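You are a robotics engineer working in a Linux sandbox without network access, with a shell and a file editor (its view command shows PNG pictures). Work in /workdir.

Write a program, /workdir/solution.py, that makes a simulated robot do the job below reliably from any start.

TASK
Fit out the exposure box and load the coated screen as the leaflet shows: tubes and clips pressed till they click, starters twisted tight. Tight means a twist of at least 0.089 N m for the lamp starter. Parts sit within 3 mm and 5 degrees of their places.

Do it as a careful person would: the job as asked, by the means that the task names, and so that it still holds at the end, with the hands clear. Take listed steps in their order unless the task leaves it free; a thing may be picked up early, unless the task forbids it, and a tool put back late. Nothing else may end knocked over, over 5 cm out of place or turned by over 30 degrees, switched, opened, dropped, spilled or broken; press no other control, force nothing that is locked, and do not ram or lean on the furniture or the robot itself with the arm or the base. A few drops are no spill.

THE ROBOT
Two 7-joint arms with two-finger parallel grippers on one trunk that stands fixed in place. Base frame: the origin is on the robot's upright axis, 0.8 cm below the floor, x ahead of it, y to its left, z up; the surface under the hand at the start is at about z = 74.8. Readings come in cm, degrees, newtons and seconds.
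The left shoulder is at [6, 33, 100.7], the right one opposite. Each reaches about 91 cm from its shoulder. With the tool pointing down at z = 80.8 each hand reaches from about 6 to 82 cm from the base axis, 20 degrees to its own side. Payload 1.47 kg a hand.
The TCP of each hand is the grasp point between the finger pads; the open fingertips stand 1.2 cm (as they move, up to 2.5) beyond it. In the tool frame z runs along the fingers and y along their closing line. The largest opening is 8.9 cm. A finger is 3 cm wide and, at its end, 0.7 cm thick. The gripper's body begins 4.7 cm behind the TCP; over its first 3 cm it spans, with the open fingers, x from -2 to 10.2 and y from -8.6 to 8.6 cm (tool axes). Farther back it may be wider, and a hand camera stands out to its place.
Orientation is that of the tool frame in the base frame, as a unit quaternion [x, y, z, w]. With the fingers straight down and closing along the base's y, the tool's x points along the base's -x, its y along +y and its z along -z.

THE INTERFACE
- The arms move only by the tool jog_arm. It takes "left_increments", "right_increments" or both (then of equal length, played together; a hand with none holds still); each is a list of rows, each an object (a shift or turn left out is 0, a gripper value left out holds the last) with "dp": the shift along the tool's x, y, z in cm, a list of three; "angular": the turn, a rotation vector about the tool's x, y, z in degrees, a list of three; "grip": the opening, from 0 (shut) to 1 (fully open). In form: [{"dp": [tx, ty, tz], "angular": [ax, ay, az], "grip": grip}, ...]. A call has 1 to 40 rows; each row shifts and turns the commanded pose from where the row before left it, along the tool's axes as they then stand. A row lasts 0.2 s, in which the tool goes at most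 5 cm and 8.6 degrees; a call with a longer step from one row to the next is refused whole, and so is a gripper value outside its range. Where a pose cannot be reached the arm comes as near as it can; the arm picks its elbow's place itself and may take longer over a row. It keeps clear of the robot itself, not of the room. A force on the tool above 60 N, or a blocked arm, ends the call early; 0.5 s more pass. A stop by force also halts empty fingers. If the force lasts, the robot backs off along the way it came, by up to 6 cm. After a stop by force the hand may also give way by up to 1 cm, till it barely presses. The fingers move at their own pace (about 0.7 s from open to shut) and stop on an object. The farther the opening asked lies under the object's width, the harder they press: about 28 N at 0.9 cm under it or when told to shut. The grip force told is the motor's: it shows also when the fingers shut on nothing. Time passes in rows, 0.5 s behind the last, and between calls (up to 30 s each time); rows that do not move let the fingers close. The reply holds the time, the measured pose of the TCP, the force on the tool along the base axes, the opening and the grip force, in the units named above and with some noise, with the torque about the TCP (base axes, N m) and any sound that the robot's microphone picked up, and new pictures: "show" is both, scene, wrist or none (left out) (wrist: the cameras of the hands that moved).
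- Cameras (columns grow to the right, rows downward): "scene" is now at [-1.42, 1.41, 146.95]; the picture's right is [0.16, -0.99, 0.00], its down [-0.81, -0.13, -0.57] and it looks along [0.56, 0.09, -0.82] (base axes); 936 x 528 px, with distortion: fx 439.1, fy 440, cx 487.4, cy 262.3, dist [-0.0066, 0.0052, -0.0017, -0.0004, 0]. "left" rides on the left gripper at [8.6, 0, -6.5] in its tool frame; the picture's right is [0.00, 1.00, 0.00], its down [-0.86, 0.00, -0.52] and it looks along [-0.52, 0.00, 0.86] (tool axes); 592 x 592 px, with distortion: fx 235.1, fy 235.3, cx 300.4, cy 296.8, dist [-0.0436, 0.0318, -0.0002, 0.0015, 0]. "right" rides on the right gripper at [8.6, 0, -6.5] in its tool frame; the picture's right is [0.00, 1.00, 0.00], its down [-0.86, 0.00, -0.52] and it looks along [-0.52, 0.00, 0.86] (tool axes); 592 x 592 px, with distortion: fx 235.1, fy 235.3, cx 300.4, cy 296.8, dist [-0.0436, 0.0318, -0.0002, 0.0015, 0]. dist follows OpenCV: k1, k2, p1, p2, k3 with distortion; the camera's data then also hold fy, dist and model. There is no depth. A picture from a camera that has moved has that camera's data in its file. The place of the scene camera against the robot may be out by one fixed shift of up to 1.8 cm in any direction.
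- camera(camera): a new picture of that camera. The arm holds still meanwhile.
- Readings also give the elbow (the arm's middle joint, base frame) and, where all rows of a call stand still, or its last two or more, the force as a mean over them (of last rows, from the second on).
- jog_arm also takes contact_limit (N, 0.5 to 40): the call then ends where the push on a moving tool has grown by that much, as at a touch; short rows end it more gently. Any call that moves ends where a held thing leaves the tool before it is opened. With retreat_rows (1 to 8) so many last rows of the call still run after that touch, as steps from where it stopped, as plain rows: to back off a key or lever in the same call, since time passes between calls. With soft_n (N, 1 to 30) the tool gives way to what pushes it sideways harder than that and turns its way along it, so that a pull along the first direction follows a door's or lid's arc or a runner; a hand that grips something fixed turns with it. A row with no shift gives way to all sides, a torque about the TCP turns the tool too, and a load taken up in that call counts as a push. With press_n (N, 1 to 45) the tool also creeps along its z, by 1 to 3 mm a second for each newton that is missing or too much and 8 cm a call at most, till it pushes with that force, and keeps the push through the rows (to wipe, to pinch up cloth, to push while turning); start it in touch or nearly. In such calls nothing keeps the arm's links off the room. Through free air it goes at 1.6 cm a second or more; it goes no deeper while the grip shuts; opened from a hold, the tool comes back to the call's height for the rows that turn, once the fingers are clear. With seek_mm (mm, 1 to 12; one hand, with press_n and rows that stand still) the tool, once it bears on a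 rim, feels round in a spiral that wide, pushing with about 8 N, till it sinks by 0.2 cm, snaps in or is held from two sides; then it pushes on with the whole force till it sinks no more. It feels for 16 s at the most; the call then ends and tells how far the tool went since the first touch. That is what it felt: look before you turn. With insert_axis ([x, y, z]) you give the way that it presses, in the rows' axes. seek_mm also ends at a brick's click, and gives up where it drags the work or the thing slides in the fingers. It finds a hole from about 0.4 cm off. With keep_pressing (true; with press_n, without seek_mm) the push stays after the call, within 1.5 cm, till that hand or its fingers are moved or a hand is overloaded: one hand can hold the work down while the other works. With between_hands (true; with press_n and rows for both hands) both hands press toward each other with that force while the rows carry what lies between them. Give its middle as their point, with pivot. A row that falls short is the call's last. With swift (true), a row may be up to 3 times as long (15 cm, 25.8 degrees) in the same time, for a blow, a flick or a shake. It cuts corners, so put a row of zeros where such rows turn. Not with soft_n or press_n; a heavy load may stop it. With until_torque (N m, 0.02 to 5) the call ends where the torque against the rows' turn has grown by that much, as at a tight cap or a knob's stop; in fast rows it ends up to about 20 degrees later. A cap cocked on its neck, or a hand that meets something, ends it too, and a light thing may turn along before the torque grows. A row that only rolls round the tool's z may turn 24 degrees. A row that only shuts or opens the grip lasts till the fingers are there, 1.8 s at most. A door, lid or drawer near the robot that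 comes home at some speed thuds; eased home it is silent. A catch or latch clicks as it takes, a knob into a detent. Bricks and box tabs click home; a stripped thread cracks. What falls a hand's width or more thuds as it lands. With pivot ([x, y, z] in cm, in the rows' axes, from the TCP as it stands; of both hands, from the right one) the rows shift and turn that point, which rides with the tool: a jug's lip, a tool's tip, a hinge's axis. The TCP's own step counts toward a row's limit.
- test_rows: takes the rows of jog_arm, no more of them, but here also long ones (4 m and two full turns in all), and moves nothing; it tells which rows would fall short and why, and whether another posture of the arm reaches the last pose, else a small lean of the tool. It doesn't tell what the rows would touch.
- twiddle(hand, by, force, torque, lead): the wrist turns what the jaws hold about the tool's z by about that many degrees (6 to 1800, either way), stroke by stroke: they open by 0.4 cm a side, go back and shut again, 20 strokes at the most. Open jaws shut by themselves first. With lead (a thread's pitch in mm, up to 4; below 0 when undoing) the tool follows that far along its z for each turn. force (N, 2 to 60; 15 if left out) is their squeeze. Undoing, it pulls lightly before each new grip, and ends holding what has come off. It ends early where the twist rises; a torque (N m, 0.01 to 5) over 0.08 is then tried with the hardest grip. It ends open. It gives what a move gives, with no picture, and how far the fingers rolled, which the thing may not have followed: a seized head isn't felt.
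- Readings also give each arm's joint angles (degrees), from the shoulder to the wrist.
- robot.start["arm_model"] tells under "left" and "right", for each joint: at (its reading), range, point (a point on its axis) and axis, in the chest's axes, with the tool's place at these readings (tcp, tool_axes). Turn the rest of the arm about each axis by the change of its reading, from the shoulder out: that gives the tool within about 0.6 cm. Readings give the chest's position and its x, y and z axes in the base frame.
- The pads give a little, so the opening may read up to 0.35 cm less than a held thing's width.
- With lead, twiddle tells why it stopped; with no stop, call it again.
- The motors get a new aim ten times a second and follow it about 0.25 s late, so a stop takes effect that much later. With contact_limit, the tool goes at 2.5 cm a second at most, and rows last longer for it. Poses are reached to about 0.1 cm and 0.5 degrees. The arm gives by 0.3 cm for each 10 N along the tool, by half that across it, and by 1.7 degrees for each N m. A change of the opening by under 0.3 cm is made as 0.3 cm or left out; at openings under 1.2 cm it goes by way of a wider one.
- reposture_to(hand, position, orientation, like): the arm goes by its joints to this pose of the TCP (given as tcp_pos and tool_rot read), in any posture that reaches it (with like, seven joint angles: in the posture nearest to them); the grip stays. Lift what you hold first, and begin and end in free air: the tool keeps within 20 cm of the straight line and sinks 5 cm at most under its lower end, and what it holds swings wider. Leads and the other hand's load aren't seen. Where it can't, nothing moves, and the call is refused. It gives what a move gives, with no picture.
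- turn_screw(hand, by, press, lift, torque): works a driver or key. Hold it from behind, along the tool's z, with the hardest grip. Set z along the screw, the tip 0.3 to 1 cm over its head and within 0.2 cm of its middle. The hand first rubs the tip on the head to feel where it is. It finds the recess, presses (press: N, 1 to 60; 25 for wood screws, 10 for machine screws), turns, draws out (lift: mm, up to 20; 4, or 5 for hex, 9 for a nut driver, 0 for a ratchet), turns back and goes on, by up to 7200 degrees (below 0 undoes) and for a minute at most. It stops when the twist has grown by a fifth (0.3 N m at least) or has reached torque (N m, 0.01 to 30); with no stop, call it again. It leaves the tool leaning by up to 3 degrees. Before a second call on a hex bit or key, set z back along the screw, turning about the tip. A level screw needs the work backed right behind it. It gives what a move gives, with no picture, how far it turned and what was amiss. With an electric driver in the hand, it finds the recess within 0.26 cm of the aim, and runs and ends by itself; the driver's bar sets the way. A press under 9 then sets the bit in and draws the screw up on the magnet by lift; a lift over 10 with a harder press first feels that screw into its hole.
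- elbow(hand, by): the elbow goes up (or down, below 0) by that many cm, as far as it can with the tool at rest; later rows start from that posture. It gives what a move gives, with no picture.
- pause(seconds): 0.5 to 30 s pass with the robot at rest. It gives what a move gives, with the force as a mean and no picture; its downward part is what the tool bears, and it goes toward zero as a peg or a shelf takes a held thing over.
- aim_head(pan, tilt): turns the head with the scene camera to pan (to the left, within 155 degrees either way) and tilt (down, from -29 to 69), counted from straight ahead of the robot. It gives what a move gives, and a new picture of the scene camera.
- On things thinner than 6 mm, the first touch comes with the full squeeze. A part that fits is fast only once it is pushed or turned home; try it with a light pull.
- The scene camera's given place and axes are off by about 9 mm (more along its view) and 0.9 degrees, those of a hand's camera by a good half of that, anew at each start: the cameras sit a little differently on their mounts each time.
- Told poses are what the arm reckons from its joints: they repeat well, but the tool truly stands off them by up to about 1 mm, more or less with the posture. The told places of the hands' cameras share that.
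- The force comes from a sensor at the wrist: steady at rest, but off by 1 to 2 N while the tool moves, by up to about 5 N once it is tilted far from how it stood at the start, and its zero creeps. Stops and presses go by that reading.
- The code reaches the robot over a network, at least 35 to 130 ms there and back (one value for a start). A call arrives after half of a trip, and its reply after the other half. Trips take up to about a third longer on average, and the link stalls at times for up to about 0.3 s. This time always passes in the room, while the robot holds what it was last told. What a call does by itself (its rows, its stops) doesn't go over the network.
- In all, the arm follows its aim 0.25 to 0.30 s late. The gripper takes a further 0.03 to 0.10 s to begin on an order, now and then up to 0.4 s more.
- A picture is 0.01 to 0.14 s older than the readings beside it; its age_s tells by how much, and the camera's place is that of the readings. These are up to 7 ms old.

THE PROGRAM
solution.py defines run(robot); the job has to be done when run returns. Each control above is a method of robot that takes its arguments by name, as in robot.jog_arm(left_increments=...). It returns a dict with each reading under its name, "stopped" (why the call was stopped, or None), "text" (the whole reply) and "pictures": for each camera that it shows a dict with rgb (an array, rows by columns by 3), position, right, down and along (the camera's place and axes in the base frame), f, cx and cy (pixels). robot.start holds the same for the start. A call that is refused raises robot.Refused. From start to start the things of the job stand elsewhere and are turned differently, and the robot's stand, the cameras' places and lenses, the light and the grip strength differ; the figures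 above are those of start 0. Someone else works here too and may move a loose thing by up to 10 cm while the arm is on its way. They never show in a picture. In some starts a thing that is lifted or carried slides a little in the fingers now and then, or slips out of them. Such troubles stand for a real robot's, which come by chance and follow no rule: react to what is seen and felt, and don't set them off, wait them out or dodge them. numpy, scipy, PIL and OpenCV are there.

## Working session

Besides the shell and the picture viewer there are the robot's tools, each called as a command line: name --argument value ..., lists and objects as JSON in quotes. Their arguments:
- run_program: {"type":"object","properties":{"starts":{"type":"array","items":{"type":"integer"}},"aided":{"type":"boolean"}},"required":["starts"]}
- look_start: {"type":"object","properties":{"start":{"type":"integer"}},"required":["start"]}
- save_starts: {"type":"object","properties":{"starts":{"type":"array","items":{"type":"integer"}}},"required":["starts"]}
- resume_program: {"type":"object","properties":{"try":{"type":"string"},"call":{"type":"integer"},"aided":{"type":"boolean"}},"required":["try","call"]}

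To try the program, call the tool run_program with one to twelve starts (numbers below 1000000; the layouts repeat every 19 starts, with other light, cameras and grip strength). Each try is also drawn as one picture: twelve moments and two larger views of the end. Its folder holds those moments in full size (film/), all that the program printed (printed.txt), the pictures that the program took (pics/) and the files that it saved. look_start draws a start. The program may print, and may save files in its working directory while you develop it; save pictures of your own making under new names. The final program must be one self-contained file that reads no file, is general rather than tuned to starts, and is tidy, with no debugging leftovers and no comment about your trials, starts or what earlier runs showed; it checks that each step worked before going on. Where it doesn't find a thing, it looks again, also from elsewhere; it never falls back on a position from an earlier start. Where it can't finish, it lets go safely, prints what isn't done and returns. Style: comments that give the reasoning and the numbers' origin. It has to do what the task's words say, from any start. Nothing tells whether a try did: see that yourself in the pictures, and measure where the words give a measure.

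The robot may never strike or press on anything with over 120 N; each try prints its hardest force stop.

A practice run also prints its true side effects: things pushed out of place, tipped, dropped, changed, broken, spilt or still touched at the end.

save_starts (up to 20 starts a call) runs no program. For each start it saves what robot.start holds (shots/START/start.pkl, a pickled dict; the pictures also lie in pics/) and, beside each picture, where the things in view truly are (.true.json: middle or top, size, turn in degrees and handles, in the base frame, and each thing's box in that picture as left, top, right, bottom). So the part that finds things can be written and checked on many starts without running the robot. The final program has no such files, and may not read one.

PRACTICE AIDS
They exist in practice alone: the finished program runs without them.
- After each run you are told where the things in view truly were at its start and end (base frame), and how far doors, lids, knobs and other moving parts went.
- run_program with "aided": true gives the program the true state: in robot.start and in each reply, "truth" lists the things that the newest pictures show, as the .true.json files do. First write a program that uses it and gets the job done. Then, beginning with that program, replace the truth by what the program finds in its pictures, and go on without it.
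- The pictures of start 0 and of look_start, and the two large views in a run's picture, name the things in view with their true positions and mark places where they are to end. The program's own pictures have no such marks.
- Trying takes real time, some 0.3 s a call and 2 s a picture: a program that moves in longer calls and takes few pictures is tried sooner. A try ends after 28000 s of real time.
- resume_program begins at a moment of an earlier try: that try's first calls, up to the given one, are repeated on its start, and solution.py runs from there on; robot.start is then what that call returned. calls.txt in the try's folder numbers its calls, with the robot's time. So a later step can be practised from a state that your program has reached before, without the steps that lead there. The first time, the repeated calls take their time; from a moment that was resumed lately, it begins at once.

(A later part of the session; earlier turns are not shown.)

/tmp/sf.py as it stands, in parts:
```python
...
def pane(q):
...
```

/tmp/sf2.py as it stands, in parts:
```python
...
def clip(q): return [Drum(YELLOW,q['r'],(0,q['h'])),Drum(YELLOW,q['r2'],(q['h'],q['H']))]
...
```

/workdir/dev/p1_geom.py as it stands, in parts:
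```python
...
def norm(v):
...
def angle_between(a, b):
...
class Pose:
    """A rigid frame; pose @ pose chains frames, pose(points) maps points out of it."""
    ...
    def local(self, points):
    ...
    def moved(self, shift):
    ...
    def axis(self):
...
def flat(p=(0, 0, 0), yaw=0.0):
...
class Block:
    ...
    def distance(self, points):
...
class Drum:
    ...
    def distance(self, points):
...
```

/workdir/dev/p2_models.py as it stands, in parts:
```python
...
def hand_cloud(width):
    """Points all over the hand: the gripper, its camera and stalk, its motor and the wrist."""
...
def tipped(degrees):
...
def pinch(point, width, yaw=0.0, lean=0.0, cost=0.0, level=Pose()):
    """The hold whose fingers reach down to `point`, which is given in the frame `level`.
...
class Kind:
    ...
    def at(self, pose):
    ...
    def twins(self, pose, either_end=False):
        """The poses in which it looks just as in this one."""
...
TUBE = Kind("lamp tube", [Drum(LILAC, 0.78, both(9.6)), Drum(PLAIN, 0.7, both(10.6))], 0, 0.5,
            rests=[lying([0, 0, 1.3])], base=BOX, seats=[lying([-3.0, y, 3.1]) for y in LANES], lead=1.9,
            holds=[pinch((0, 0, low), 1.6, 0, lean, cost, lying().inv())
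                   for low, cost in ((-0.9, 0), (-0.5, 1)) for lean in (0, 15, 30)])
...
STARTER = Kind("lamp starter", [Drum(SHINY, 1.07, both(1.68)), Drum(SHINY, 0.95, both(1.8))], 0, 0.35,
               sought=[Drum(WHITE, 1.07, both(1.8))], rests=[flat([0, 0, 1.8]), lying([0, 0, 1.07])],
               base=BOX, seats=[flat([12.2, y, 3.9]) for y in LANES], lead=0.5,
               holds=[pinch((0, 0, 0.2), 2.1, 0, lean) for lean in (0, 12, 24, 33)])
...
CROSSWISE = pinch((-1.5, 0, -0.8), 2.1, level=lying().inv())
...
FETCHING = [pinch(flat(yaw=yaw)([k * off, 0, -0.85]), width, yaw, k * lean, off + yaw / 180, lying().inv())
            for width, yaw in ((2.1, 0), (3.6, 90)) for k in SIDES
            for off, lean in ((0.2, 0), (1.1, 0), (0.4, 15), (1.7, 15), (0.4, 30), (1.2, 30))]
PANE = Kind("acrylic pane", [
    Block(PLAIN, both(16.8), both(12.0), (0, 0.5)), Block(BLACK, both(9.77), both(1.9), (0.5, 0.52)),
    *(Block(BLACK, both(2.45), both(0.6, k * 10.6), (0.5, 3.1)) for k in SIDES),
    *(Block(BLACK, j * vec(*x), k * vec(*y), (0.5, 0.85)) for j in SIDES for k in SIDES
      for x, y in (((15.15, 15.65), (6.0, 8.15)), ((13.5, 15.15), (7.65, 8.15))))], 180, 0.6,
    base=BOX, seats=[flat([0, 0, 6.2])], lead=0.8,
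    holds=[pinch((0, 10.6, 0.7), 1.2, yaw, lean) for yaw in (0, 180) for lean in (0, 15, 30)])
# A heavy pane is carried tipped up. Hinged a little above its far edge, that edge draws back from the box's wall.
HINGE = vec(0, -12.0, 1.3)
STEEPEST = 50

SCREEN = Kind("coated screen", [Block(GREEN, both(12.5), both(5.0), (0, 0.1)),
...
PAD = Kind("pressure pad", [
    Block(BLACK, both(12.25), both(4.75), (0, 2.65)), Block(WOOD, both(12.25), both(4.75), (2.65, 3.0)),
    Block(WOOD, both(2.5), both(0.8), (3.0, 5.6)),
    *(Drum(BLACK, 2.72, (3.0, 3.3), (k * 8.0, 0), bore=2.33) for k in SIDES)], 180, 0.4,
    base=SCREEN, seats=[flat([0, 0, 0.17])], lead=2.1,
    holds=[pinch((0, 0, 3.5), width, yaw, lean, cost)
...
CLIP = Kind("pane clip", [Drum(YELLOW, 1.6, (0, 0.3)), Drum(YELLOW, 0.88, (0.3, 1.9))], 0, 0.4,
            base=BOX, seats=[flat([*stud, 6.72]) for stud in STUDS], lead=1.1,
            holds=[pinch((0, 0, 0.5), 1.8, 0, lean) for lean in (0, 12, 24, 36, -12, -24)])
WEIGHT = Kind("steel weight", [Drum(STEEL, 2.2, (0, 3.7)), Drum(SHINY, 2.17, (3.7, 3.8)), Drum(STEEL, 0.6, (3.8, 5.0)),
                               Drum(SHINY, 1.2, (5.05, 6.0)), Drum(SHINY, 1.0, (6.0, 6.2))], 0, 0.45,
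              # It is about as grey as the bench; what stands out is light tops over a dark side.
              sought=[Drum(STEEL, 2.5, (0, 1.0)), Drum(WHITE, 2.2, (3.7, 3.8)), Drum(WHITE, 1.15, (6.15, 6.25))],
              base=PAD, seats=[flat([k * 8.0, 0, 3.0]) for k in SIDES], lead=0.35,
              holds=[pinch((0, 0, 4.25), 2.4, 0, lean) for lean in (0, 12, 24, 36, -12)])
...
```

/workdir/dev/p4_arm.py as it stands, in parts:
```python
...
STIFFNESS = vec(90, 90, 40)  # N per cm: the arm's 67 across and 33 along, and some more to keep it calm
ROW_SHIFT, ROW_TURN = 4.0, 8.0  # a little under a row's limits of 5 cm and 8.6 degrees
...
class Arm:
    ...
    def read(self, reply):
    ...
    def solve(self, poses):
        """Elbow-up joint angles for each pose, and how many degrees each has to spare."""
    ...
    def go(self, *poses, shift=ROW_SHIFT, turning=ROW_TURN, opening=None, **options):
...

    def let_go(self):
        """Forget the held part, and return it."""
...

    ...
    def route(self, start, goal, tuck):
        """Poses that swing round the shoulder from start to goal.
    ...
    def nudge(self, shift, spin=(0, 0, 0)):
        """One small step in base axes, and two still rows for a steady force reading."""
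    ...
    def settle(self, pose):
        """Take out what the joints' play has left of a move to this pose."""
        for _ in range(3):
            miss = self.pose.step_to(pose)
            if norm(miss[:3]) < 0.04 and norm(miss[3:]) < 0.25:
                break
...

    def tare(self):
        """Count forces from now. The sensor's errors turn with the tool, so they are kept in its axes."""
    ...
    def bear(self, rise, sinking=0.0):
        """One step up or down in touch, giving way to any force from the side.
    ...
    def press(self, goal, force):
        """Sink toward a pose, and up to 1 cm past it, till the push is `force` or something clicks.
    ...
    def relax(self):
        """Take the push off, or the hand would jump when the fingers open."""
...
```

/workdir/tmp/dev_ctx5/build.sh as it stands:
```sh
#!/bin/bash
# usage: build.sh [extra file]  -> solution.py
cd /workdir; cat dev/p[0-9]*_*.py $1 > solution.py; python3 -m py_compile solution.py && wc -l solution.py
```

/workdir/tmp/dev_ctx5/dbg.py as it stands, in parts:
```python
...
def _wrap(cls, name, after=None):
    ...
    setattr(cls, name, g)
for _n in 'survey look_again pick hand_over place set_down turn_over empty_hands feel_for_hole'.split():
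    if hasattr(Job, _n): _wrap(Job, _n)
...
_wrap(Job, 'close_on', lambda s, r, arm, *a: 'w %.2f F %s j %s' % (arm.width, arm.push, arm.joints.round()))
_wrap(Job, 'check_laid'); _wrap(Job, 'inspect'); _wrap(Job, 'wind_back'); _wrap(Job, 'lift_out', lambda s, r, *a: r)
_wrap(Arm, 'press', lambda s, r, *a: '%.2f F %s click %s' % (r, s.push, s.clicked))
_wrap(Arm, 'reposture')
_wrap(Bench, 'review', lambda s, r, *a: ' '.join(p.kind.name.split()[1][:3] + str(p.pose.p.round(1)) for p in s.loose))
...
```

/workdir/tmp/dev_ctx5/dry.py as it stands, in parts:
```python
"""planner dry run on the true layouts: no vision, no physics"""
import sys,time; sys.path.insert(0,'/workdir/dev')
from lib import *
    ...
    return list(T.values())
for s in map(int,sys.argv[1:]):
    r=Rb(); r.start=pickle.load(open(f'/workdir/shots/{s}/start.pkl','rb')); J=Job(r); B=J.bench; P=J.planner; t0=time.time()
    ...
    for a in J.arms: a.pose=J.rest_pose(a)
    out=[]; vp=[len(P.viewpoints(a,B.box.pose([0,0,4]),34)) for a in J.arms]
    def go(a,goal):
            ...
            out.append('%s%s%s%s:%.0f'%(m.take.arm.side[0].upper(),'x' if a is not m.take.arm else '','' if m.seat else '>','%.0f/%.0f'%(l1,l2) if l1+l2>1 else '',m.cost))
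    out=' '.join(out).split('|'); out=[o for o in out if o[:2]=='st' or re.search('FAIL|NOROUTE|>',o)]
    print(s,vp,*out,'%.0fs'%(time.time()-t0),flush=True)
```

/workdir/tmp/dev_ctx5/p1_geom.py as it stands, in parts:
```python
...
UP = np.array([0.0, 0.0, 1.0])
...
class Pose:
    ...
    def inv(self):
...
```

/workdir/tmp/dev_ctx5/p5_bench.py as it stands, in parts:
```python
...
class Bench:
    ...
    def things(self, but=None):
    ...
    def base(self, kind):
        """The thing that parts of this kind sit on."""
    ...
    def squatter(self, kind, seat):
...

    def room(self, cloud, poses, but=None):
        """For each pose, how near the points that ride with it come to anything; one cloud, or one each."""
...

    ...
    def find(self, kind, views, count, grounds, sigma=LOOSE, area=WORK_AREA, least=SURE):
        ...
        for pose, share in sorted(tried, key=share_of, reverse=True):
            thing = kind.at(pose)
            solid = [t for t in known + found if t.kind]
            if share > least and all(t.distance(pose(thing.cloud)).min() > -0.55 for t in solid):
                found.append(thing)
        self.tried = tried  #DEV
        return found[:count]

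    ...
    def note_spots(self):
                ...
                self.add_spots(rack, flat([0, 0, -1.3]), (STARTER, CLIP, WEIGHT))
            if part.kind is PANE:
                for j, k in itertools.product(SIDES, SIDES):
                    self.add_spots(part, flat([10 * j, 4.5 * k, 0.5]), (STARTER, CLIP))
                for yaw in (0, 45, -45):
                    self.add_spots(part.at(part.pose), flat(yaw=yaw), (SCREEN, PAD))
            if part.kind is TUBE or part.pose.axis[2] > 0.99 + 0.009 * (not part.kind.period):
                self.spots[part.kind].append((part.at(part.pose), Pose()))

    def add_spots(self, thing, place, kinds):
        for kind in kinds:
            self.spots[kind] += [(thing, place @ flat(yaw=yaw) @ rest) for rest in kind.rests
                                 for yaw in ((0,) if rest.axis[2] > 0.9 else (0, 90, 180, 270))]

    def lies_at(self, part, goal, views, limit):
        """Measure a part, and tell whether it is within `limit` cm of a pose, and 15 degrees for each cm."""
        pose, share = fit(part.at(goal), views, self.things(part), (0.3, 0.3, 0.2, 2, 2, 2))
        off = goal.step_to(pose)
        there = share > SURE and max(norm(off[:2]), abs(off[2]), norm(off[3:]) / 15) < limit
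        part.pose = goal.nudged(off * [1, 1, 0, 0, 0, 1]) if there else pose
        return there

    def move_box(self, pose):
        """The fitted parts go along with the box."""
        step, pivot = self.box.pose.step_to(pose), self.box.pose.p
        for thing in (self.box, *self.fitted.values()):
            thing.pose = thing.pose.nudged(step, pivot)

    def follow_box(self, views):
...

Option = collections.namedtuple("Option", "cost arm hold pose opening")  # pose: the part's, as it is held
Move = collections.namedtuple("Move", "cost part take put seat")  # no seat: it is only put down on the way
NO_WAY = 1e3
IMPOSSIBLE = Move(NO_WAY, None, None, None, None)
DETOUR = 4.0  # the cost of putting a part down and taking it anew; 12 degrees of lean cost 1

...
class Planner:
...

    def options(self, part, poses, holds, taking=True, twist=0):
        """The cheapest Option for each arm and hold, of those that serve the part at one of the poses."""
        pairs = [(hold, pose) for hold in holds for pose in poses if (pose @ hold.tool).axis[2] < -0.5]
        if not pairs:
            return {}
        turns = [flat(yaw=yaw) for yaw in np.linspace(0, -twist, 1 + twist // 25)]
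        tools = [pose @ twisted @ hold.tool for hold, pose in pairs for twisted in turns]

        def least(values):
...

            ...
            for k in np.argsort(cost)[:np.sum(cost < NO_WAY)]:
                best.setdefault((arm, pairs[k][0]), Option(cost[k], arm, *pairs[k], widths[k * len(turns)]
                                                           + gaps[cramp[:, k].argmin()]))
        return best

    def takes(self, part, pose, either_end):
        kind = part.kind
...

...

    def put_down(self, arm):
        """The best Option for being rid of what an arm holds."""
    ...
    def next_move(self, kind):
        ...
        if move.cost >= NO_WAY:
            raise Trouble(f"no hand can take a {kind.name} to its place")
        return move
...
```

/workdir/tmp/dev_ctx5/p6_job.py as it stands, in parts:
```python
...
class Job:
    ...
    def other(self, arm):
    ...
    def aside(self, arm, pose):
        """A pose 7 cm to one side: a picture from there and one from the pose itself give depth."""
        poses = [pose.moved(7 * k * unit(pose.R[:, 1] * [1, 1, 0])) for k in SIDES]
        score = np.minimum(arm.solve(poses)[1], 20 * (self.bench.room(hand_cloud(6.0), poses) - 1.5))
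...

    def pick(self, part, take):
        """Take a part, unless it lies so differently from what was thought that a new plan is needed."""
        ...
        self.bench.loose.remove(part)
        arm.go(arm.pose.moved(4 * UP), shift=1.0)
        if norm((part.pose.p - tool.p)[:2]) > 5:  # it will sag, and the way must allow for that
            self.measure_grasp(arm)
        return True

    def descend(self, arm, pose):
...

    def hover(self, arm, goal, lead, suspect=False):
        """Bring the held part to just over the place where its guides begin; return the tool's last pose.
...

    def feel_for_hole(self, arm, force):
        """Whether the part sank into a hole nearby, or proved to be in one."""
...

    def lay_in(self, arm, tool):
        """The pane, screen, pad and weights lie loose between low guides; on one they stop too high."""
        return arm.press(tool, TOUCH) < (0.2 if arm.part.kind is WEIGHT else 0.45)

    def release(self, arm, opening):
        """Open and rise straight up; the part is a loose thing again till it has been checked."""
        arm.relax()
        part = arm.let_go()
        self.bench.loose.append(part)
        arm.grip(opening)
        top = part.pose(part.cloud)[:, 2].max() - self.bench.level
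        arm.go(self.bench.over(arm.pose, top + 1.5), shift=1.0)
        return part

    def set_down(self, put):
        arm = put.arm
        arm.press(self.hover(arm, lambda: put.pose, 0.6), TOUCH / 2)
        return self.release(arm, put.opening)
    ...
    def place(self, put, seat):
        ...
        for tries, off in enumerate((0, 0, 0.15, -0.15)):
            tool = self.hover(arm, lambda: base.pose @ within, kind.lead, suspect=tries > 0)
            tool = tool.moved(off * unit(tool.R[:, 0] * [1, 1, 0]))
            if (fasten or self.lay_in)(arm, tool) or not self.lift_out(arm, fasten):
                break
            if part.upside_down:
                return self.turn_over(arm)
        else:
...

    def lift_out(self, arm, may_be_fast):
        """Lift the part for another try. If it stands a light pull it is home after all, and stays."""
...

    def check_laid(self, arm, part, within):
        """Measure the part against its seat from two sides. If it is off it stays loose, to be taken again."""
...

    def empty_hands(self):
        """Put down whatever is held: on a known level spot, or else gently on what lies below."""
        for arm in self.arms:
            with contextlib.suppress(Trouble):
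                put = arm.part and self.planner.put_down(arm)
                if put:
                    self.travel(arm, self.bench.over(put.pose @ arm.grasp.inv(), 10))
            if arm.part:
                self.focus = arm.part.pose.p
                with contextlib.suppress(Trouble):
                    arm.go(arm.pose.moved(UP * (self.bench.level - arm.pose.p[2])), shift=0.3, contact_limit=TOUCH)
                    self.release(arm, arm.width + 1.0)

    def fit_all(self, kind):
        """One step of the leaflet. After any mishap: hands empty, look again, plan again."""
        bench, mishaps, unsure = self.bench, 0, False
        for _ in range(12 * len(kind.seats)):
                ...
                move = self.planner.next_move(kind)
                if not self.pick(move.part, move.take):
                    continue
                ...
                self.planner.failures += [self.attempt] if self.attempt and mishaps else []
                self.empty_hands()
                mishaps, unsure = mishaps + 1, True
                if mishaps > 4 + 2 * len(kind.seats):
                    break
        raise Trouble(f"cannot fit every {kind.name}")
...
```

```bash
cd /workdir && cat > /tmp/e2.py <<'E'
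import sys; sys.path.insert(0,'/workdir/dev')
from sub import *
sub('p2_models.py','(0, 10.6, 0.7)','(0, 10.6, 0.65)')
sub('p6_job.py','pose.R[:, 1] * [1, 1, 0]','pose.R[:, 1] * LEVEL')
sub('p6_job.py','tool.R[:, 0] * [1, 1, 0]','tool.R[:, 0] * LEVEL')
# ---- planner
sub('p5_bench.py','''    def options(self, part, poses, holds, taking=True, twist=0):
        """The cheapest Option for each arm and hold, of those that serve the part at one of the poses."""
''','''    def options(self, part, poses, holds, taking, turns=(Pose(),)):
        """The cheapest Option for each arm and hold, of those that serve the part at one of the poses.

        `turns` are the poses, in its own frame, that the part is to be turned through there."""
''')
sub('p5_bench.py','''        turns = [flat(yaw=yaw) for yaw in np.linspace(0, -twist, 1 + twist // 25)]
        tools = [pose @ twisted @ hold.tool for hold, pose in pairs for twisted in turns]
''','''        tools = [pose @ turned @ hold.tool for hold, pose in pairs for turned in turns]
''')
between('p5_bench.py','''    def takes(self, part, pose, either_end):''','''    def put_down(self, arm):''','''    def turning_options(self, wanted, needed, *where):
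        """The Options that allow all the wanted turns and, at a price, those that allow the first few."""
        short = self.options(*where, wanted[:needed])
        return {**{key: o._replace(cost=o.cost + DETOUR) for key, o in short.items()}, **self.options(*where, wanted)}

    def takes(self, part, pose, either_end):
        kind = part.kind
        if kind is STARTER and abs(pose.axis[2]) < 0.7:  # its holds are made for a level frame
            poses = [p for p in kind.twins(pose, either_end) if abs(p.R[2, 1]) < 0.1]
            return self.options(part, poses, [CROSSWISE, *FETCHING], True)
        where = part, kind.twins(pose, kind is TUBE), kind.holds, True
        return self.turning_options(TIPPING, 1, *where) if kind is PANE else self.options(*where)

    def puts(self, kind, seat):
        goals = kind.twins(self.bench.base(kind).pose @ seat, kind is TUBE)
        where = self.bench.squatter(kind, seat), goals, kind.holds, False
        if kind is STARTER:  # a good quarter turn, if need be in two strokes
            return self.turning_options([flat(yaw=-26 * k) for k in range(5)], 3, *where)
        return self.turning_options(TIPPING, 1, *where) if kind is PANE else self.options(*where)

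    def stopovers(self, part):
        """For each free spot, the Options for setting the part down there, or for taking it from there."""
        result = []
        for thing, place in self.bench.spots[part.kind]:
            rest = thing.pose @ place
            points = rest(part.cloud)
            if self.bench.gap(points[points[:, 2] > points[:, 2].min() + 0.45], part) > 0.05:
                result.append(self.takes(part, rest, False))
        return result

''')
sub('p5_bench.py','''DETOUR = 4.0''','''TIPPING = [tipped(STEEPEST * k / 2) for k in range(3)]
DETOUR = 4.0''')
sub('p5_bench.py','''    def room(self, cloud, poses, but=None):''','''    def gap(self, points, but=None):
        """How near the points come to the box, the leaflet or a part."""
        return min((thing.distance(points).min() for thing in self.things(but) if thing.kind), default=3)

    def room(self, cloud, poses, but=None):''')
sub('p5_bench.py','''            thing = kind.at(pose)
            solid = [t for t in known + found if t.kind]
            if share > least and all(t.distance(pose(thing.cloud)).min() > -0.55 for t in solid):
                found.append(thing)
''','''            points = pose(kind.at(pose).cloud)
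            if share > least and min([self.gap(points)] + [other.distance(points).min() for other in found]) > -0.55:
                found.append(kind.at(pose))
''')
sub('p5_bench.py','no hand can take a {kind.name} to its place','no hand can take the {kind.name} to its place')
# ---- job
sub('p6_job.py','''        for _ in range(3):
            arm.go(*self.planner.route(arm, goal), opening=opening)
''','''        pace = 0.5 if arm.part and arm.lever() > 5 else 1.0  # a jolt could prise it from the fingers
        for _ in range(3):
            arm.go(*self.planner.route(arm, goal), shift=pace * ROW_SHIFT, turning=pace * ROW_TURN, opening=opening)
''')
sub('p4_arm.py','''    def let_go(self):''','''    def lever(self):
        """How far from its middle the part is held."""
        return norm(self.hold.tool([0, 0, 1.5]) - self.part.hull.middle)

    def let_go(self):''')
sub('p6_job.py','''        arm.go(arm.pose.moved(4 * UP), shift=1.0)
        if norm((part.pose.p - tool.p)[:2]) > 5:  # it will sag, and the way must allow for that
            self.measure_grasp(arm)
        return True
''','''        if part.kind is PANE:
            self.tip_up(arm)
        arm.go(arm.pose.moved(4 * UP), shift=1.0)
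        part.weight = max(-arm.push[2], 0)
        if arm.lever() > 5:  # it will sag, and the way must allow for that
            self.measure_grasp(arm)
        return True

    def tip_up(self, arm):
        """Weigh the pane while its far edge still rests, and tip it up as far as the grip calls for.

        The fingers are prised open by a moment of 3 cm times their squeeze; 2.1 leaves room for jolts.
        The pane's middle lies 10.7 cm from the pads, 8 degrees below the level."""
        part, level = arm.part, arm.part.pose
        arm.nudge(0.8 * UP)
        about_edge = 100 * arm.moment + np.cross(arm.pose.p - level(HINGE * LEVEL), arm.push)
        weight = max(about_edge @ level.R[:, 0] / HINGE[1], 1.0)
        part.tip = np.clip(np.degrees(np.arccos(min(2.1 * arm.squeeze / (10.7 * weight), 1))) - 8, 0, STEEPEST)
        if part.tip:
            self.tip(arm, level, part.tip)

    def tip(self, arm, level, degrees):
        """Turn the held pane like a lid, till it stands at that angle over its level pose."""
        now = angle_between(arm.part.pose.axis, level.axis)
        angles = np.linspace(now, degrees, 2 + int(abs(now - degrees) / 2))
        arm.go(*(level @ tipped(angle) @ arm.grasp.inv() for angle in angles), shift=1.0)
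''')
between('p6_job.py','''    def hover(self, arm, goal, lead, suspect=False):''','''    def feel_for_hole''','''    def hover(self, arm, goal, lead, again=False):
        """Bring the held part to just over the place where its guides begin; return the tool's last pose.

        goal() gives the part's pose in its place, by what is known at the time."""
        bench, part = self.bench, arm.part

        def above(height):
            """A heavy pane keeps its far edge down; 2.5 degrees raise its tab by 1 cm."""
            return (goal() @ tipped(2.5 * height) if part.tip else goal().moved(height * UP)) @ arm.grasp.inv()

        self.focus, self.attempt, views = goal().p, (arm, goal() @ arm.hold.tool), []
        if not again:
            pose = goal().moved((lead + 3) * UP) @ tipped(part.tip) @ arm.grasp.inv()
            self.travel(arm, bench.over(pose, 9.2, arm.grasp(part.cloud)))
            if part.tip:
                self.tip(arm, goal(), 10)
        for height in (lead + 3.0, lead + 0.5):
            if views or again:
                self.descend(arm, above(height))
            views.append(self.measure_grasp(arm, again))
            if bench.box.hull.distance(bench.box.pose.local(goal().p)) < 3:
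                bench.follow_box(views)
        arm.settle(above(0.7 if part.tip else height))
        arm.tare()
        arm.clicked = False
        return above(0)

''')
between('p6_job.py','''    def lay_in(self, arm, tool):''','''    def release(self''','''    def lay_in(self, arm, tool):
        """The pane, screen, pad and weights lie loose between guides, with about 0.15 cm of play.

        What has come down on a low guide slips off it when it is moved round in a small ring.
        The pad's guides are high enough to be felt, and it should not rub on the coating."""
        kind, force = arm.part.kind, arm.part.weight + TOUCH / 2
        if arm.press(tool, force) > min(kind.lead, 0.8) + 0.3:
            return False
        for k, radius in enumerate([0, 0] if kind is PAD else [0.22] * 8 + [0.12] * 3 + [0, 0]):
            miss = flat(tool.p, 52 * k)([radius, 0, 0]) - arm.pose.p
            arm.nudge(miss * LEVEL + (arm.push - force * UP) / STIFFNESS)
        return arm.pose.p[2] - tool.p[2] < 0.45

''')
sub('p6_job.py','''        arm.press(self.hover(arm, lambda: put.pose, 0.6), TOUCH / 2)''','''        arm.press(self.hover(arm, lambda: put.pose, 0.6), arm.part.weight + TOUCH / 2)''')
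sub('p6_job.py','''kind.lead, suspect=tries > 0)''','''kind.lead, again=tries > 0)''')
sub('p6_job.py','''            if (fasten or self.lay_in)(arm, tool) or not self.lift_out(arm, fasten):
                break
            if part.upside_down:
''','''            if (fasten(arm, tool) or self.holds_fast(arm, tool)) if fasten else self.lay_in(arm, tool):
                break
            if not part.tip:
                arm.go(arm.pose.moved((kind.lead + 3) * UP), shift=0.5)
            if part.upside_down:
''')
between('p6_job.py','''    def lift_out(self''','''    def check_laid''','''    def holds_fast(self, arm, tool):
        """Whether a part is home after all: it clicks as the push eases, or sits low and stands a light pull."""
        arm.relax()
        for _ in range(5 if arm.pose.p[2] - tool.p[2] < 0.35 else 0):
            if arm.clicked or arm.push[2] < -2.5:
                arm.nudge(arm.push / STIFFNESS)
                return True
            arm.bear(0.13)
        return arm.clicked

''')
between('p6_job.py','''    def empty_hands(self):''','''    def fit_all''','''    def empty_hands(self):
        """Put down whatever is held: on a known level spot, or else gently on what lies below."""
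        for arm in self.arms:
            with contextlib.suppress(Trouble):
                put = arm.part and self.planner.put_down(arm)
                if put and not arm.part.tip:
                    self.set_down(put)
            if arm.part:
                part, self.focus = arm.part, arm.part.pose.p
                with contextlib.suppress(Trouble):
                    arm.go(arm.pose.moved(UP * (self.bench.level - arm.pose.p[2])), shift=0.3, contact_limit=TOUCH)
                    if part.tip:
                        self.tip(arm, part.pose @ tipped(-angle_between(part.pose.axis, UP)), 1)
                    self.release(arm, arm.width + 1.0)

''')
sub('p6_job.py','''                self.empty_hands()
                mishaps, unsure''','''                self.empty_hands()
                if getattr(trouble, "place", None) is not None:
                    self.focus = trouble.place
                mishaps, unsure''')
sub('dbg.py',"_wrap(Job, 'lift_out', lambda s, r, *a: r)","_wrap(Job, 'holds_fast', lambda s, r, *a: r); _wrap(Job, 'tip_up', lambda s, r, arm: 'tip %.0f F %s M %s w %.2f' % (arm.part.tip, arm.push, arm.moment, arm.width)); _wrap(Job, 'tip', lambda s, r, arm, *a: 'F %s M %s w %.2f' % (arm.push, arm.moment, arm.width))")
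sub('dbg.py',"'survey look_again pick hand_over","'survey look_again hand_over")
sub('dbg.py',"_wrap(Arm, 'reposture')","_wrap(Arm, 'reposture'); _wrap(Job, 'pick', lambda s, r, part, take: '%s WEIGHT %s %.1f squeeze %.0f w %.2f' % (r, part.kind.name, part.weight, take.arm.squeeze, take.arm.width))")
E
python3 /tmp/e2.py; export OMP_NUM_THREADS=1 OPENBLAS_NUM_THREADS=1; sed -i "s/if o\[:2\]=='st' or/if o[:2] in ('st','pa') or/" dev/dry.py; (python3 dev/dry.py 0 1 2 3 4 5 6 7 8 9 > /tmp/d1 2>&1 &  python3 dev/dry.py 10 11 12 13 14 15 16 17 18 > /tmp/d2 2>&1; wait); cat /tmp/d1 /tmp/d2
```

```text
0 [3, 3] st L:1 Rx:2 Rx:4  pa L:3  pa R:3  21s
1 [3, 3] st L:1 R:1 Lx:2  pa L:5  pa R:2  20s
2 [3, 3] st L:1 Rx:2 Rx:4  pa L:6  pa L28/28:7  18s
3 [3, 3] st R:1 Rx:1 R:2  pa L:6  pa R15/15:5  19s
4 [3, 3] st R12/12:4 R24/24:7 Rx0/24:7  pa L15/15:9  pa R:0  21s
5 [3, 3] st R:1 R:1 Rx:4  pa L:6  pa R15/15:3  20s
6 [3, 3] st L:1 L>:10 Lx:2 Rx:5  pa L:7  pa R28/28:5  30s
7 [3, 3] st R:1 R:1 Rx:4  pa L:6  pa R:0  19s
8 [3, 3] st L:1 R:1 L>:9 Lx:2  pa L:7  pa R15/15:3  27s
9 [3, 3] st L:1 R:1 Rx:1  pa L:4  pa R40/40:9  18s
10 [3, 3] st R:1 Rx:3 R>15/15:16 Rx:2  pa L:7  pa R28/28:5  30s
11 [3, 3] st L:1 R:1 Rx:2  pa L:5  pa R40/40:7  21s
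12 [3, 3] st R:1 R:1 R:1  pa L:3  pa R:0  18s
13 [3, 3] st R:1 Rx:1 Rx:5  pa L:8  pa R15/15:3  22s
14 [3, 3] st L:1 L:1 L:1  pa L:6  pa L40/40:9  21s
15 [3, 3] st Rx:1 Rx:2 L12/12:4  pa L:6  pa R15/15:5  21s
16 [3, 3] st L:1 L:1 L:1  pa L:3  pa R28/28:6  20s
17 [3, 3] st L:1 Rx:1 Rx:2  pa L:4  pa R28/28:5  19s
18 [3, 3] st R:1 L:1 R:1  pa L:7  pa R15/15:3  19s
```

```bash
cd /workdir && export OMP_NUM_THREADS=1 OPENBLAS_NUM_THREADS=1; python3 - <<'E'
s=open('dev/dry.py').read()
i=s.index('for s in map(int'); j=s.index("    out=[]; vp")
body=s[i:j].split('\n',1)[1]
open('dev/setup_dry.py','w').write(s[:i]+'def setup(s):\n'+body+'    return J,B,P\n')
E
cat > /tmp/t1.py <<'E'
import sys; sys.path.insert(0,'/workdir/dev')
from setup_dry import *
for s in (0,2,4,6,13):
    J,B,P=setup(s); a=J.arms[0]; pane=[p for p in B.loose if p.kind is PANE][0]
    print(s,pane.pose.p,'%.0f'%pane.pose.yaw,B.box.pose.p,'%.0f'%B.box.pose.yaw)
    for name,pose in (('take',pane.pose),('put',B.box.pose@PANE.seats[0])):
        for tw in PANE.twins(pose):
            out=[]
            for h in PANE.holds:
                tools=[tw@t@h.tool for t in TIPPING]; j,sp=a.solve(tools); sp2=a.solve([t.moved(9*UP) for t in tools])[1]
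                out.append('%3.0f/%3.0f/%3.0f^%3.0f r%.0f'%(*sp,sp2[2],B.room(hand_cloud(2.8),tools,pane).min()))
            print('  ',name,' | '.join(out))
E
python3 /tmp/t1.py; python3 -c "
import pickle;print(pickle.load(open('/workdir/shots/0/start.pkl','rb'))['arm_model']['left']['range'])"
```

```text
0 [35.3  63.   75.45] -90 [46.5 22.  74.8] -6
   take  19/ 10/ 19^ 25 r1 |   9/-12/  4^ 10 r1 |  11/-13/-90^-19 r1 |  19/ -1/-39^-22 r1 |  22/ -7/-37^-25 r1 |  15/-10/-37^-27 r1
   take  10/ 14/ 21^ 21 r1 |   4/ 17/ 28^ 28 r1 |  -1/ 20/ 27^ 12 r1 |  10/ 39/ 53^ 43 r1 |  -5/ 30/ 63^ 56 r1 |  -3/ 21/ 51^ 58 r1
   put -17/-42/-14^-14 r0 | -17/-20/ -7^ -7 r0 | -17/-16/  0^  0 r0 |  22/ 39/ 56^ 61 r0 |   1/ 26/ 42^ 52 r0 | -21/ 12/ 29^ 38 r0
   put  24/ 36/ 43^ 53 r0 |   5/ 16/ 30^ 39 r0 |  -8/ -7/ 18^ 26 r0 |   1/-27/-49^-39 r0 |  -0/-26/-46^-38 r0 |  -3/-24/-18^-18 r0
2 [64.7  69.6  75.45] -104 [63.  26.4 74.8] 170
   take -90/ 23/ 26^ 31 r1 | -90/ 10/  4^  9 r1 |  14/ -4/-15^-15 r1 | -90/ 14/-24^-12 r1 | -90/-90/-19^-10 r1 | -90/-90/-10^-90 r1
   take  15/-19/-90^-90 r1 |  14/-90/-90^-90 r1 | -90/-90/-90^-90 r1 |  32/-19/-90^-90 r1 |  14/ 25/-90^-90 r1 |   5/ 44/-90^-90 r1
   put  34/ 49/ 38^ 25 r0 |  10/ 28/ 57^ 48 r0 | -14/  8/ 41^ 47 r0 | -15/-34/-20^-20 r0 | -15/-29/-12^-90 r0 | -15/-90/-90^-90 r0
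   put  -8/-28/-43^-34 r0 |  -8/-24/-19^-19 r0 | -90/-90/-90^-90 r0 |  35/ 46/ 45^ 34 r0 |  11/ 24/ 50^ 55 r0 |  -9/  2/ 33^ 39 r0
4 [62.4  35.8  75.35] -99 [62.3 -2.3 74.8] -12
   take  29/  4/-13^-10 r1 |  32/  4/-35^-15 r1 |  32/ 17/-23^  1 r1 |  29/  4/-33^-10 r1 |  22/ 18/-23^ -2 r1 |   9/ 16/-22^ -8 r1
   take  16/ 49/-90^-90 r1 |  25/ 44/-90^-90 r1 |  24/ 40/-90^-90 r1 |  16/ 49/-90^-90 r1 |  15/ 53/-90^-90 r1 |  24/ 57/-90^-90 r1
   put -11/ -8/-90^-90 r0 | -11/-90/-90^-90 r0 | -90/-90/-90^-90 r0 |  40/ 14/-90^-90 r0 |  16/ 42/  1^-90 r0 |  -8/ 27/ 36^ 25 r0
   put   3/ 26/ 35^ 23 r0 |  28/ 21/ 33^ 40 r0 |   9/ -4/ 13^ 17 r0 |   3/ -8/-29^-19 r0 | -90/-90/-19^-90 r0 | -90/-90/-90^-90 r0
6 [51.7  62.2  75.55] 85 [54.8 21.5 74.9] -93
   take  16/ 25/-90^-90 r1 |  15/ 28/-90^-90 r1 |   9/ 30/-90^-90 r1 |  16/ 58/-90^-90 r1 |   4/ 50/ 18^  0 r1 |   5/ 44/ 38^ 29 r1
   take  33/ 12/ 15^ 20 r1 |  23/ -6/ -6^ -4 r1 |  21/ -5/-46^-29 r1 |  33/ 12/-34^-16 r1 |  29/  5/-30^-17 r1 |   5/  2/-27^-17 r1
   put  37/  8/-15^ -3 r0 |  43/ 20/ -9^ 11 r0 |  38/ 17/-15^ -1 r0 |  37/  8/-15^ -3 r0 |  36/  8/-17^ -6 r0 |  41/ 21/ -9^ 13 r0
   put  22/ 62/-90^-90 r0 |  22/ 62/-20^-90 r0 |  27/ 59/ 11^-90 r0 |  22/ 56/-90^-90 r0 |  30/ 58/-90^-90 r0 |  26/ 53/-90^-90 r0
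13 [55.5  50.   73.65] -98 [62.2  8.9 73.1] -99
   take  30/  4/  3^  6 r1 |  24/ -8/-15^-18 r1 |  26/  2/-48^-14 r1 |  30/  4/-39^-12 r1 |  37/  9/-31^-15 r1 |  22/  4/-29^-17 r1
   take  11/ 37/-19^-90 r1 |  22/ 40/-90^-90 r1 |  13/ 40/-90^-90 r1 |  11/ 58/-19^-90 r1 |   4/ 52/ 15^ -3 r1 |  11/ 49/ 33^ 24 r1
   put  -2/ 14/-10^ -2 r0 | -90/ 27/-11^  6 r0 | -90/ 23/-13^ -1 r0 |  -2/ 14/-10^ -2 r0 |   8/ 11/-20^-11 r0 |  11/ 20/-10^  5 r0
   put  25/ 29/-90^-90 r0 |  23/ 36/-90^-90 r0 |  28/ 43/-90^-90 r0 |  25/ 29/-90^-90 r0 |  35/ 21/-90^-90 r0 |  29/ 13/-90^-90 r0
[[-175.0, 175.0], [-116.0, 118.0], [-175.0, 175.0], [-3.0, 181.0], [-175.0, 175.0], [-95.0, 178.0], [-175.0, 175.0]]
```

```bash
cd /workdir && export OMP_NUM_THREADS=1 OPENBLAS_NUM_THREADS=1; cat > /tmp/t1.py <<'E'
import sys; sys.path.insert(0,'/workdir/dev')
from setup_dry import *
names=[(yaw,lean) for yaw in (0,180) for lean in (-27,-14,0,15,30,42)]
H=[pinch((0, 10.6, 0.65), 1.2, yaw, lean) for yaw,lean in names]
for s in range(19):
    J,B,P=setup(s); a=J.arms[0]; P.arms=[a]; pane=[p for p in B.loose if p.kind is PANE][0]
    out=[]
    for top in (50,42,34):
        T=[tipped(top*k/4) for k in range(5)]
        tk=P.options(pane,PANE.twins(pane.pose),H,True,T); pt=P.options(None,PANE.twins(B.box.pose@PANE.seats[0]),H,False,T)
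        both_=sorted((tk[k].cost+pt[k].cost,names[H.index(k[1])]) for k in tk if k in pt)
        out.append('%d: %d/%d '%(top,len(tk),len(pt))+' '.join('%d,%d:%.0f'%(*n,c) for c,n in both_[:2]))
    print(s,' | '.join('%-32s'%o for o in out))
E
python3 /tmp/t1.py
```

```text
0 50: 8/8 180,0:3 0,0:3            | 42: 8/8 180,0:3 0,0:3            | 34: 8/8 180,0:3 0,0:3           
1 50: 8/8 180,0:5 0,0:5            | 42: 10/12 180,0:3 0,0:3          | 34: 11/12 180,0:3 0,0:3         
2 50: 1/5                          | 42: 1/5                          | 34: 3/6                         
3 50: 1/5                          | 42: 2/5                          | 34: 6/5 180,15:7                
4 50: 3/1                          | 42: 5/2                          | 34: 12/2 180,15:4 0,15:6        
5 50: 1/5                          | 42: 3/5                          | 34: 6/6 0,-14:5 180,15:6        
6 50: 6/4 0,-27:10                 | 42: 7/8 0,-27:9 180,30:10        | 34: 9/12 180,0:2 0,0:2          
7 50: 12/4 180,-14:5 180,0:6       | 42: 12/6 180,-14:4 180,0:6       | 34: 12/9 0,0:4 180,0:4          
8 50: 7/4                          | 42: 12/12 180,0:3 0,0:3          | 34: 12/12 180,0:3 0,0:3         
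9 50: 11/7 180,0:4 0,0:4           | 42: 11/12 180,0:4 0,0:4          | 34: 11/12 180,0:4 0,0:4         
10 50: 6/5                          | 42: 10/12 180,0:3 0,0:3          | 34: 11/12 180,0:3 0,0:3         
11 50: 8/12 0,-14:4 180,-14:4       | 42: 8/12 0,-14:4 180,-14:4       | 34: 8/12 0,-14:4 180,-14:4      
12 50: 7/4 0,0:3 0,-14:6            | 42: 12/5 0,0:3 180,0:5           | 34: 12/5 180,0:3 0,0:3          
13 50: 5/0                          | 42: 7/3 0,-27:9 180,30:9         | 34: 12/5 0,-27:8 180,30:9       
14 50: 6/3 0,-27:11                 | 42: 7/7 0,-27:10 180,30:11       | 34: 9/12 180,0:2 0,0:2          
15 50: 5/5 0,-14:4 180,15:8         | 42: 12/5 180,0:3 0,0:3           | 34: 12/6 180,0:3 0,0:3          
16 50: 7/7 180,0:3 0,0:3            | 42: 9/7 180,0:3 0,0:3            | 34: 9/7 180,0:3 0,0:3           
17 50: 12/6 180,0:4 0,0:4           | 42: 12/7 180,0:4 0,0:4           | 34: 12/7 180,0:4 0,0:4          
18 50: 6/5                          | 42: 10/12 180,0:3 0,0:3          | 34: 11/12 180,0:3 0,0:3         
```

```bash
cd /workdir && cat > /tmp/e3.py <<'E'
import sys; sys.path.insert(0,'/workdir/dev')
from sub import *
sub('p2_models.py','for yaw in (0, 180) for lean in (0, 15, 30)])\n# A heavy','for yaw in (0, 180) for lean in (0, 15, 30, -14)])\n# A heavy')
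sub('p2_models.py','STEEPEST = 50\n','TIPS = (0, 12, 24, 34, 42, 50)  # degrees\n')
sub('p5_bench.py','TIPPING = [tipped(STEEPEST * k / 2) for k in range(3)]\n','')
sub('p5_bench.py','''Option = collections.namedtuple("Option", "cost arm hold pose opening")  # pose: the part's, as it is held
''','''# pose: the part's, as it is held. last: the index of the last turn that the arm can make there.
Option = collections.namedtuple("Option", "cost arm hold pose opening last")
''')
sub('p5_bench.py','''                best.setdefault((arm, pairs[k][0]), Option(cost[k], arm, *pairs[k], widths[k * len(turns)]
                                                           + gaps[cramp[:, k].argmin()]))
''','''                opening = pairs[k][0].width + gaps[cramp[:, k].argmin()]
                best.setdefault((arm, pairs[k][0]), Option(cost[k], arm, *pairs[k], opening, len(turns) - 1))
''')
between('p5_bench.py','''    def turning_options''','''    def takes''','''    def turning_options(self, turns, needed, price, *where):
        """The Options that allow at least the first few of the turns, at a price for each that they lack."""
        best = {}
        for n in range(needed, len(turns) + 1):
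            for key, option in self.options(*where, turns[:n]).items():
                best[key] = option._replace(cost=option.cost + price * (len(turns) - n))
        return best

    def lifting_options(self, kind, *where):
        return self.turning_options([tipped(angle) for angle in (TIPS if kind is PANE else [0])], 1, 0.8, *where)

''')
sub('p5_bench.py','''        where = part, kind.twins(pose, kind is TUBE), kind.holds, True
        return self.turning_options(TIPPING, 1, *where) if kind is PANE else self.options(*where)
''','''        return self.lifting_options(kind, part, kind.twins(pose, kind is TUBE), kind.holds, True)
''')
sub('p5_bench.py','''range(5)], 3, *where)
        return self.turning_options(TIPPING, 1, *where) if kind is PANE else self.options(*where)
''','''range(5)], 3, 2.0, *where)
        return self.lifting_options(kind, *where)
''')
sub('p6_job.py','def pick(self, part, take):','def pick(self, part, take, put):')
sub('p6_job.py','self.pick(move.part, move.take)','self.pick(move.part, move.take, move.put)')
sub('p6_job.py','self.tip_up(arm)','self.tip_up(arm, TIPS[min(take.last, put.last)])')
sub('p6_job.py','def tip_up(self, arm)','def tip_up(self, arm, steepest)')
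sub('p6_job.py','0, STEEPEST)','0, steepest)')
sub('dbg.py','lambda s, r, part, take:','lambda s, r, part, take, put:')
sub('dbg.py',"lambda s, r, arm: 'tip","lambda s, r, arm, *a: 'tip")
E
python3 /tmp/e3.py; cat > dev/x2.py <<'E'

# experiment: skip the first steps, always tip
_fa2 = Job.fit_all
Job.fit_all = lambda s, kind: None if kind in (TUBE, STARTER, CLIP) else _fa2(s, kind)
def _tu(self, arm, steepest):
    part, level = arm.part, arm.part.pose
    arm.nudge(0.8 * UP)
    about_edge = 100 * arm.moment + np.cross(arm.pose.p - level(HINGE * LEVEL), arm.push)
    print('PANE %.1f N squeeze %.1f steepest %d' % (about_edge @ level.R[:, 0] / HINGE[1], arm.squeeze, steepest))
    part.tip = steepest
    if part.tip: self.tip(arm, level, part.tip)
Job.tip_up = _tu
E
cat dev/dbg.py dev/x2.py > tmp/x.py; dev/build.sh tmp/x.py; export OMP_NUM_THREADS=1; python3 dev/dry.py 2 4
```

```text
1907 solution.py
2 [3, 3] st L:1 Rx:2 Rx:4  pa L:5  pa L28/28:7  24s
4 [3, 3] st R12/12:4 Rx0/24:6 R24/24:7  pa L:7  pa R:0  26s
```

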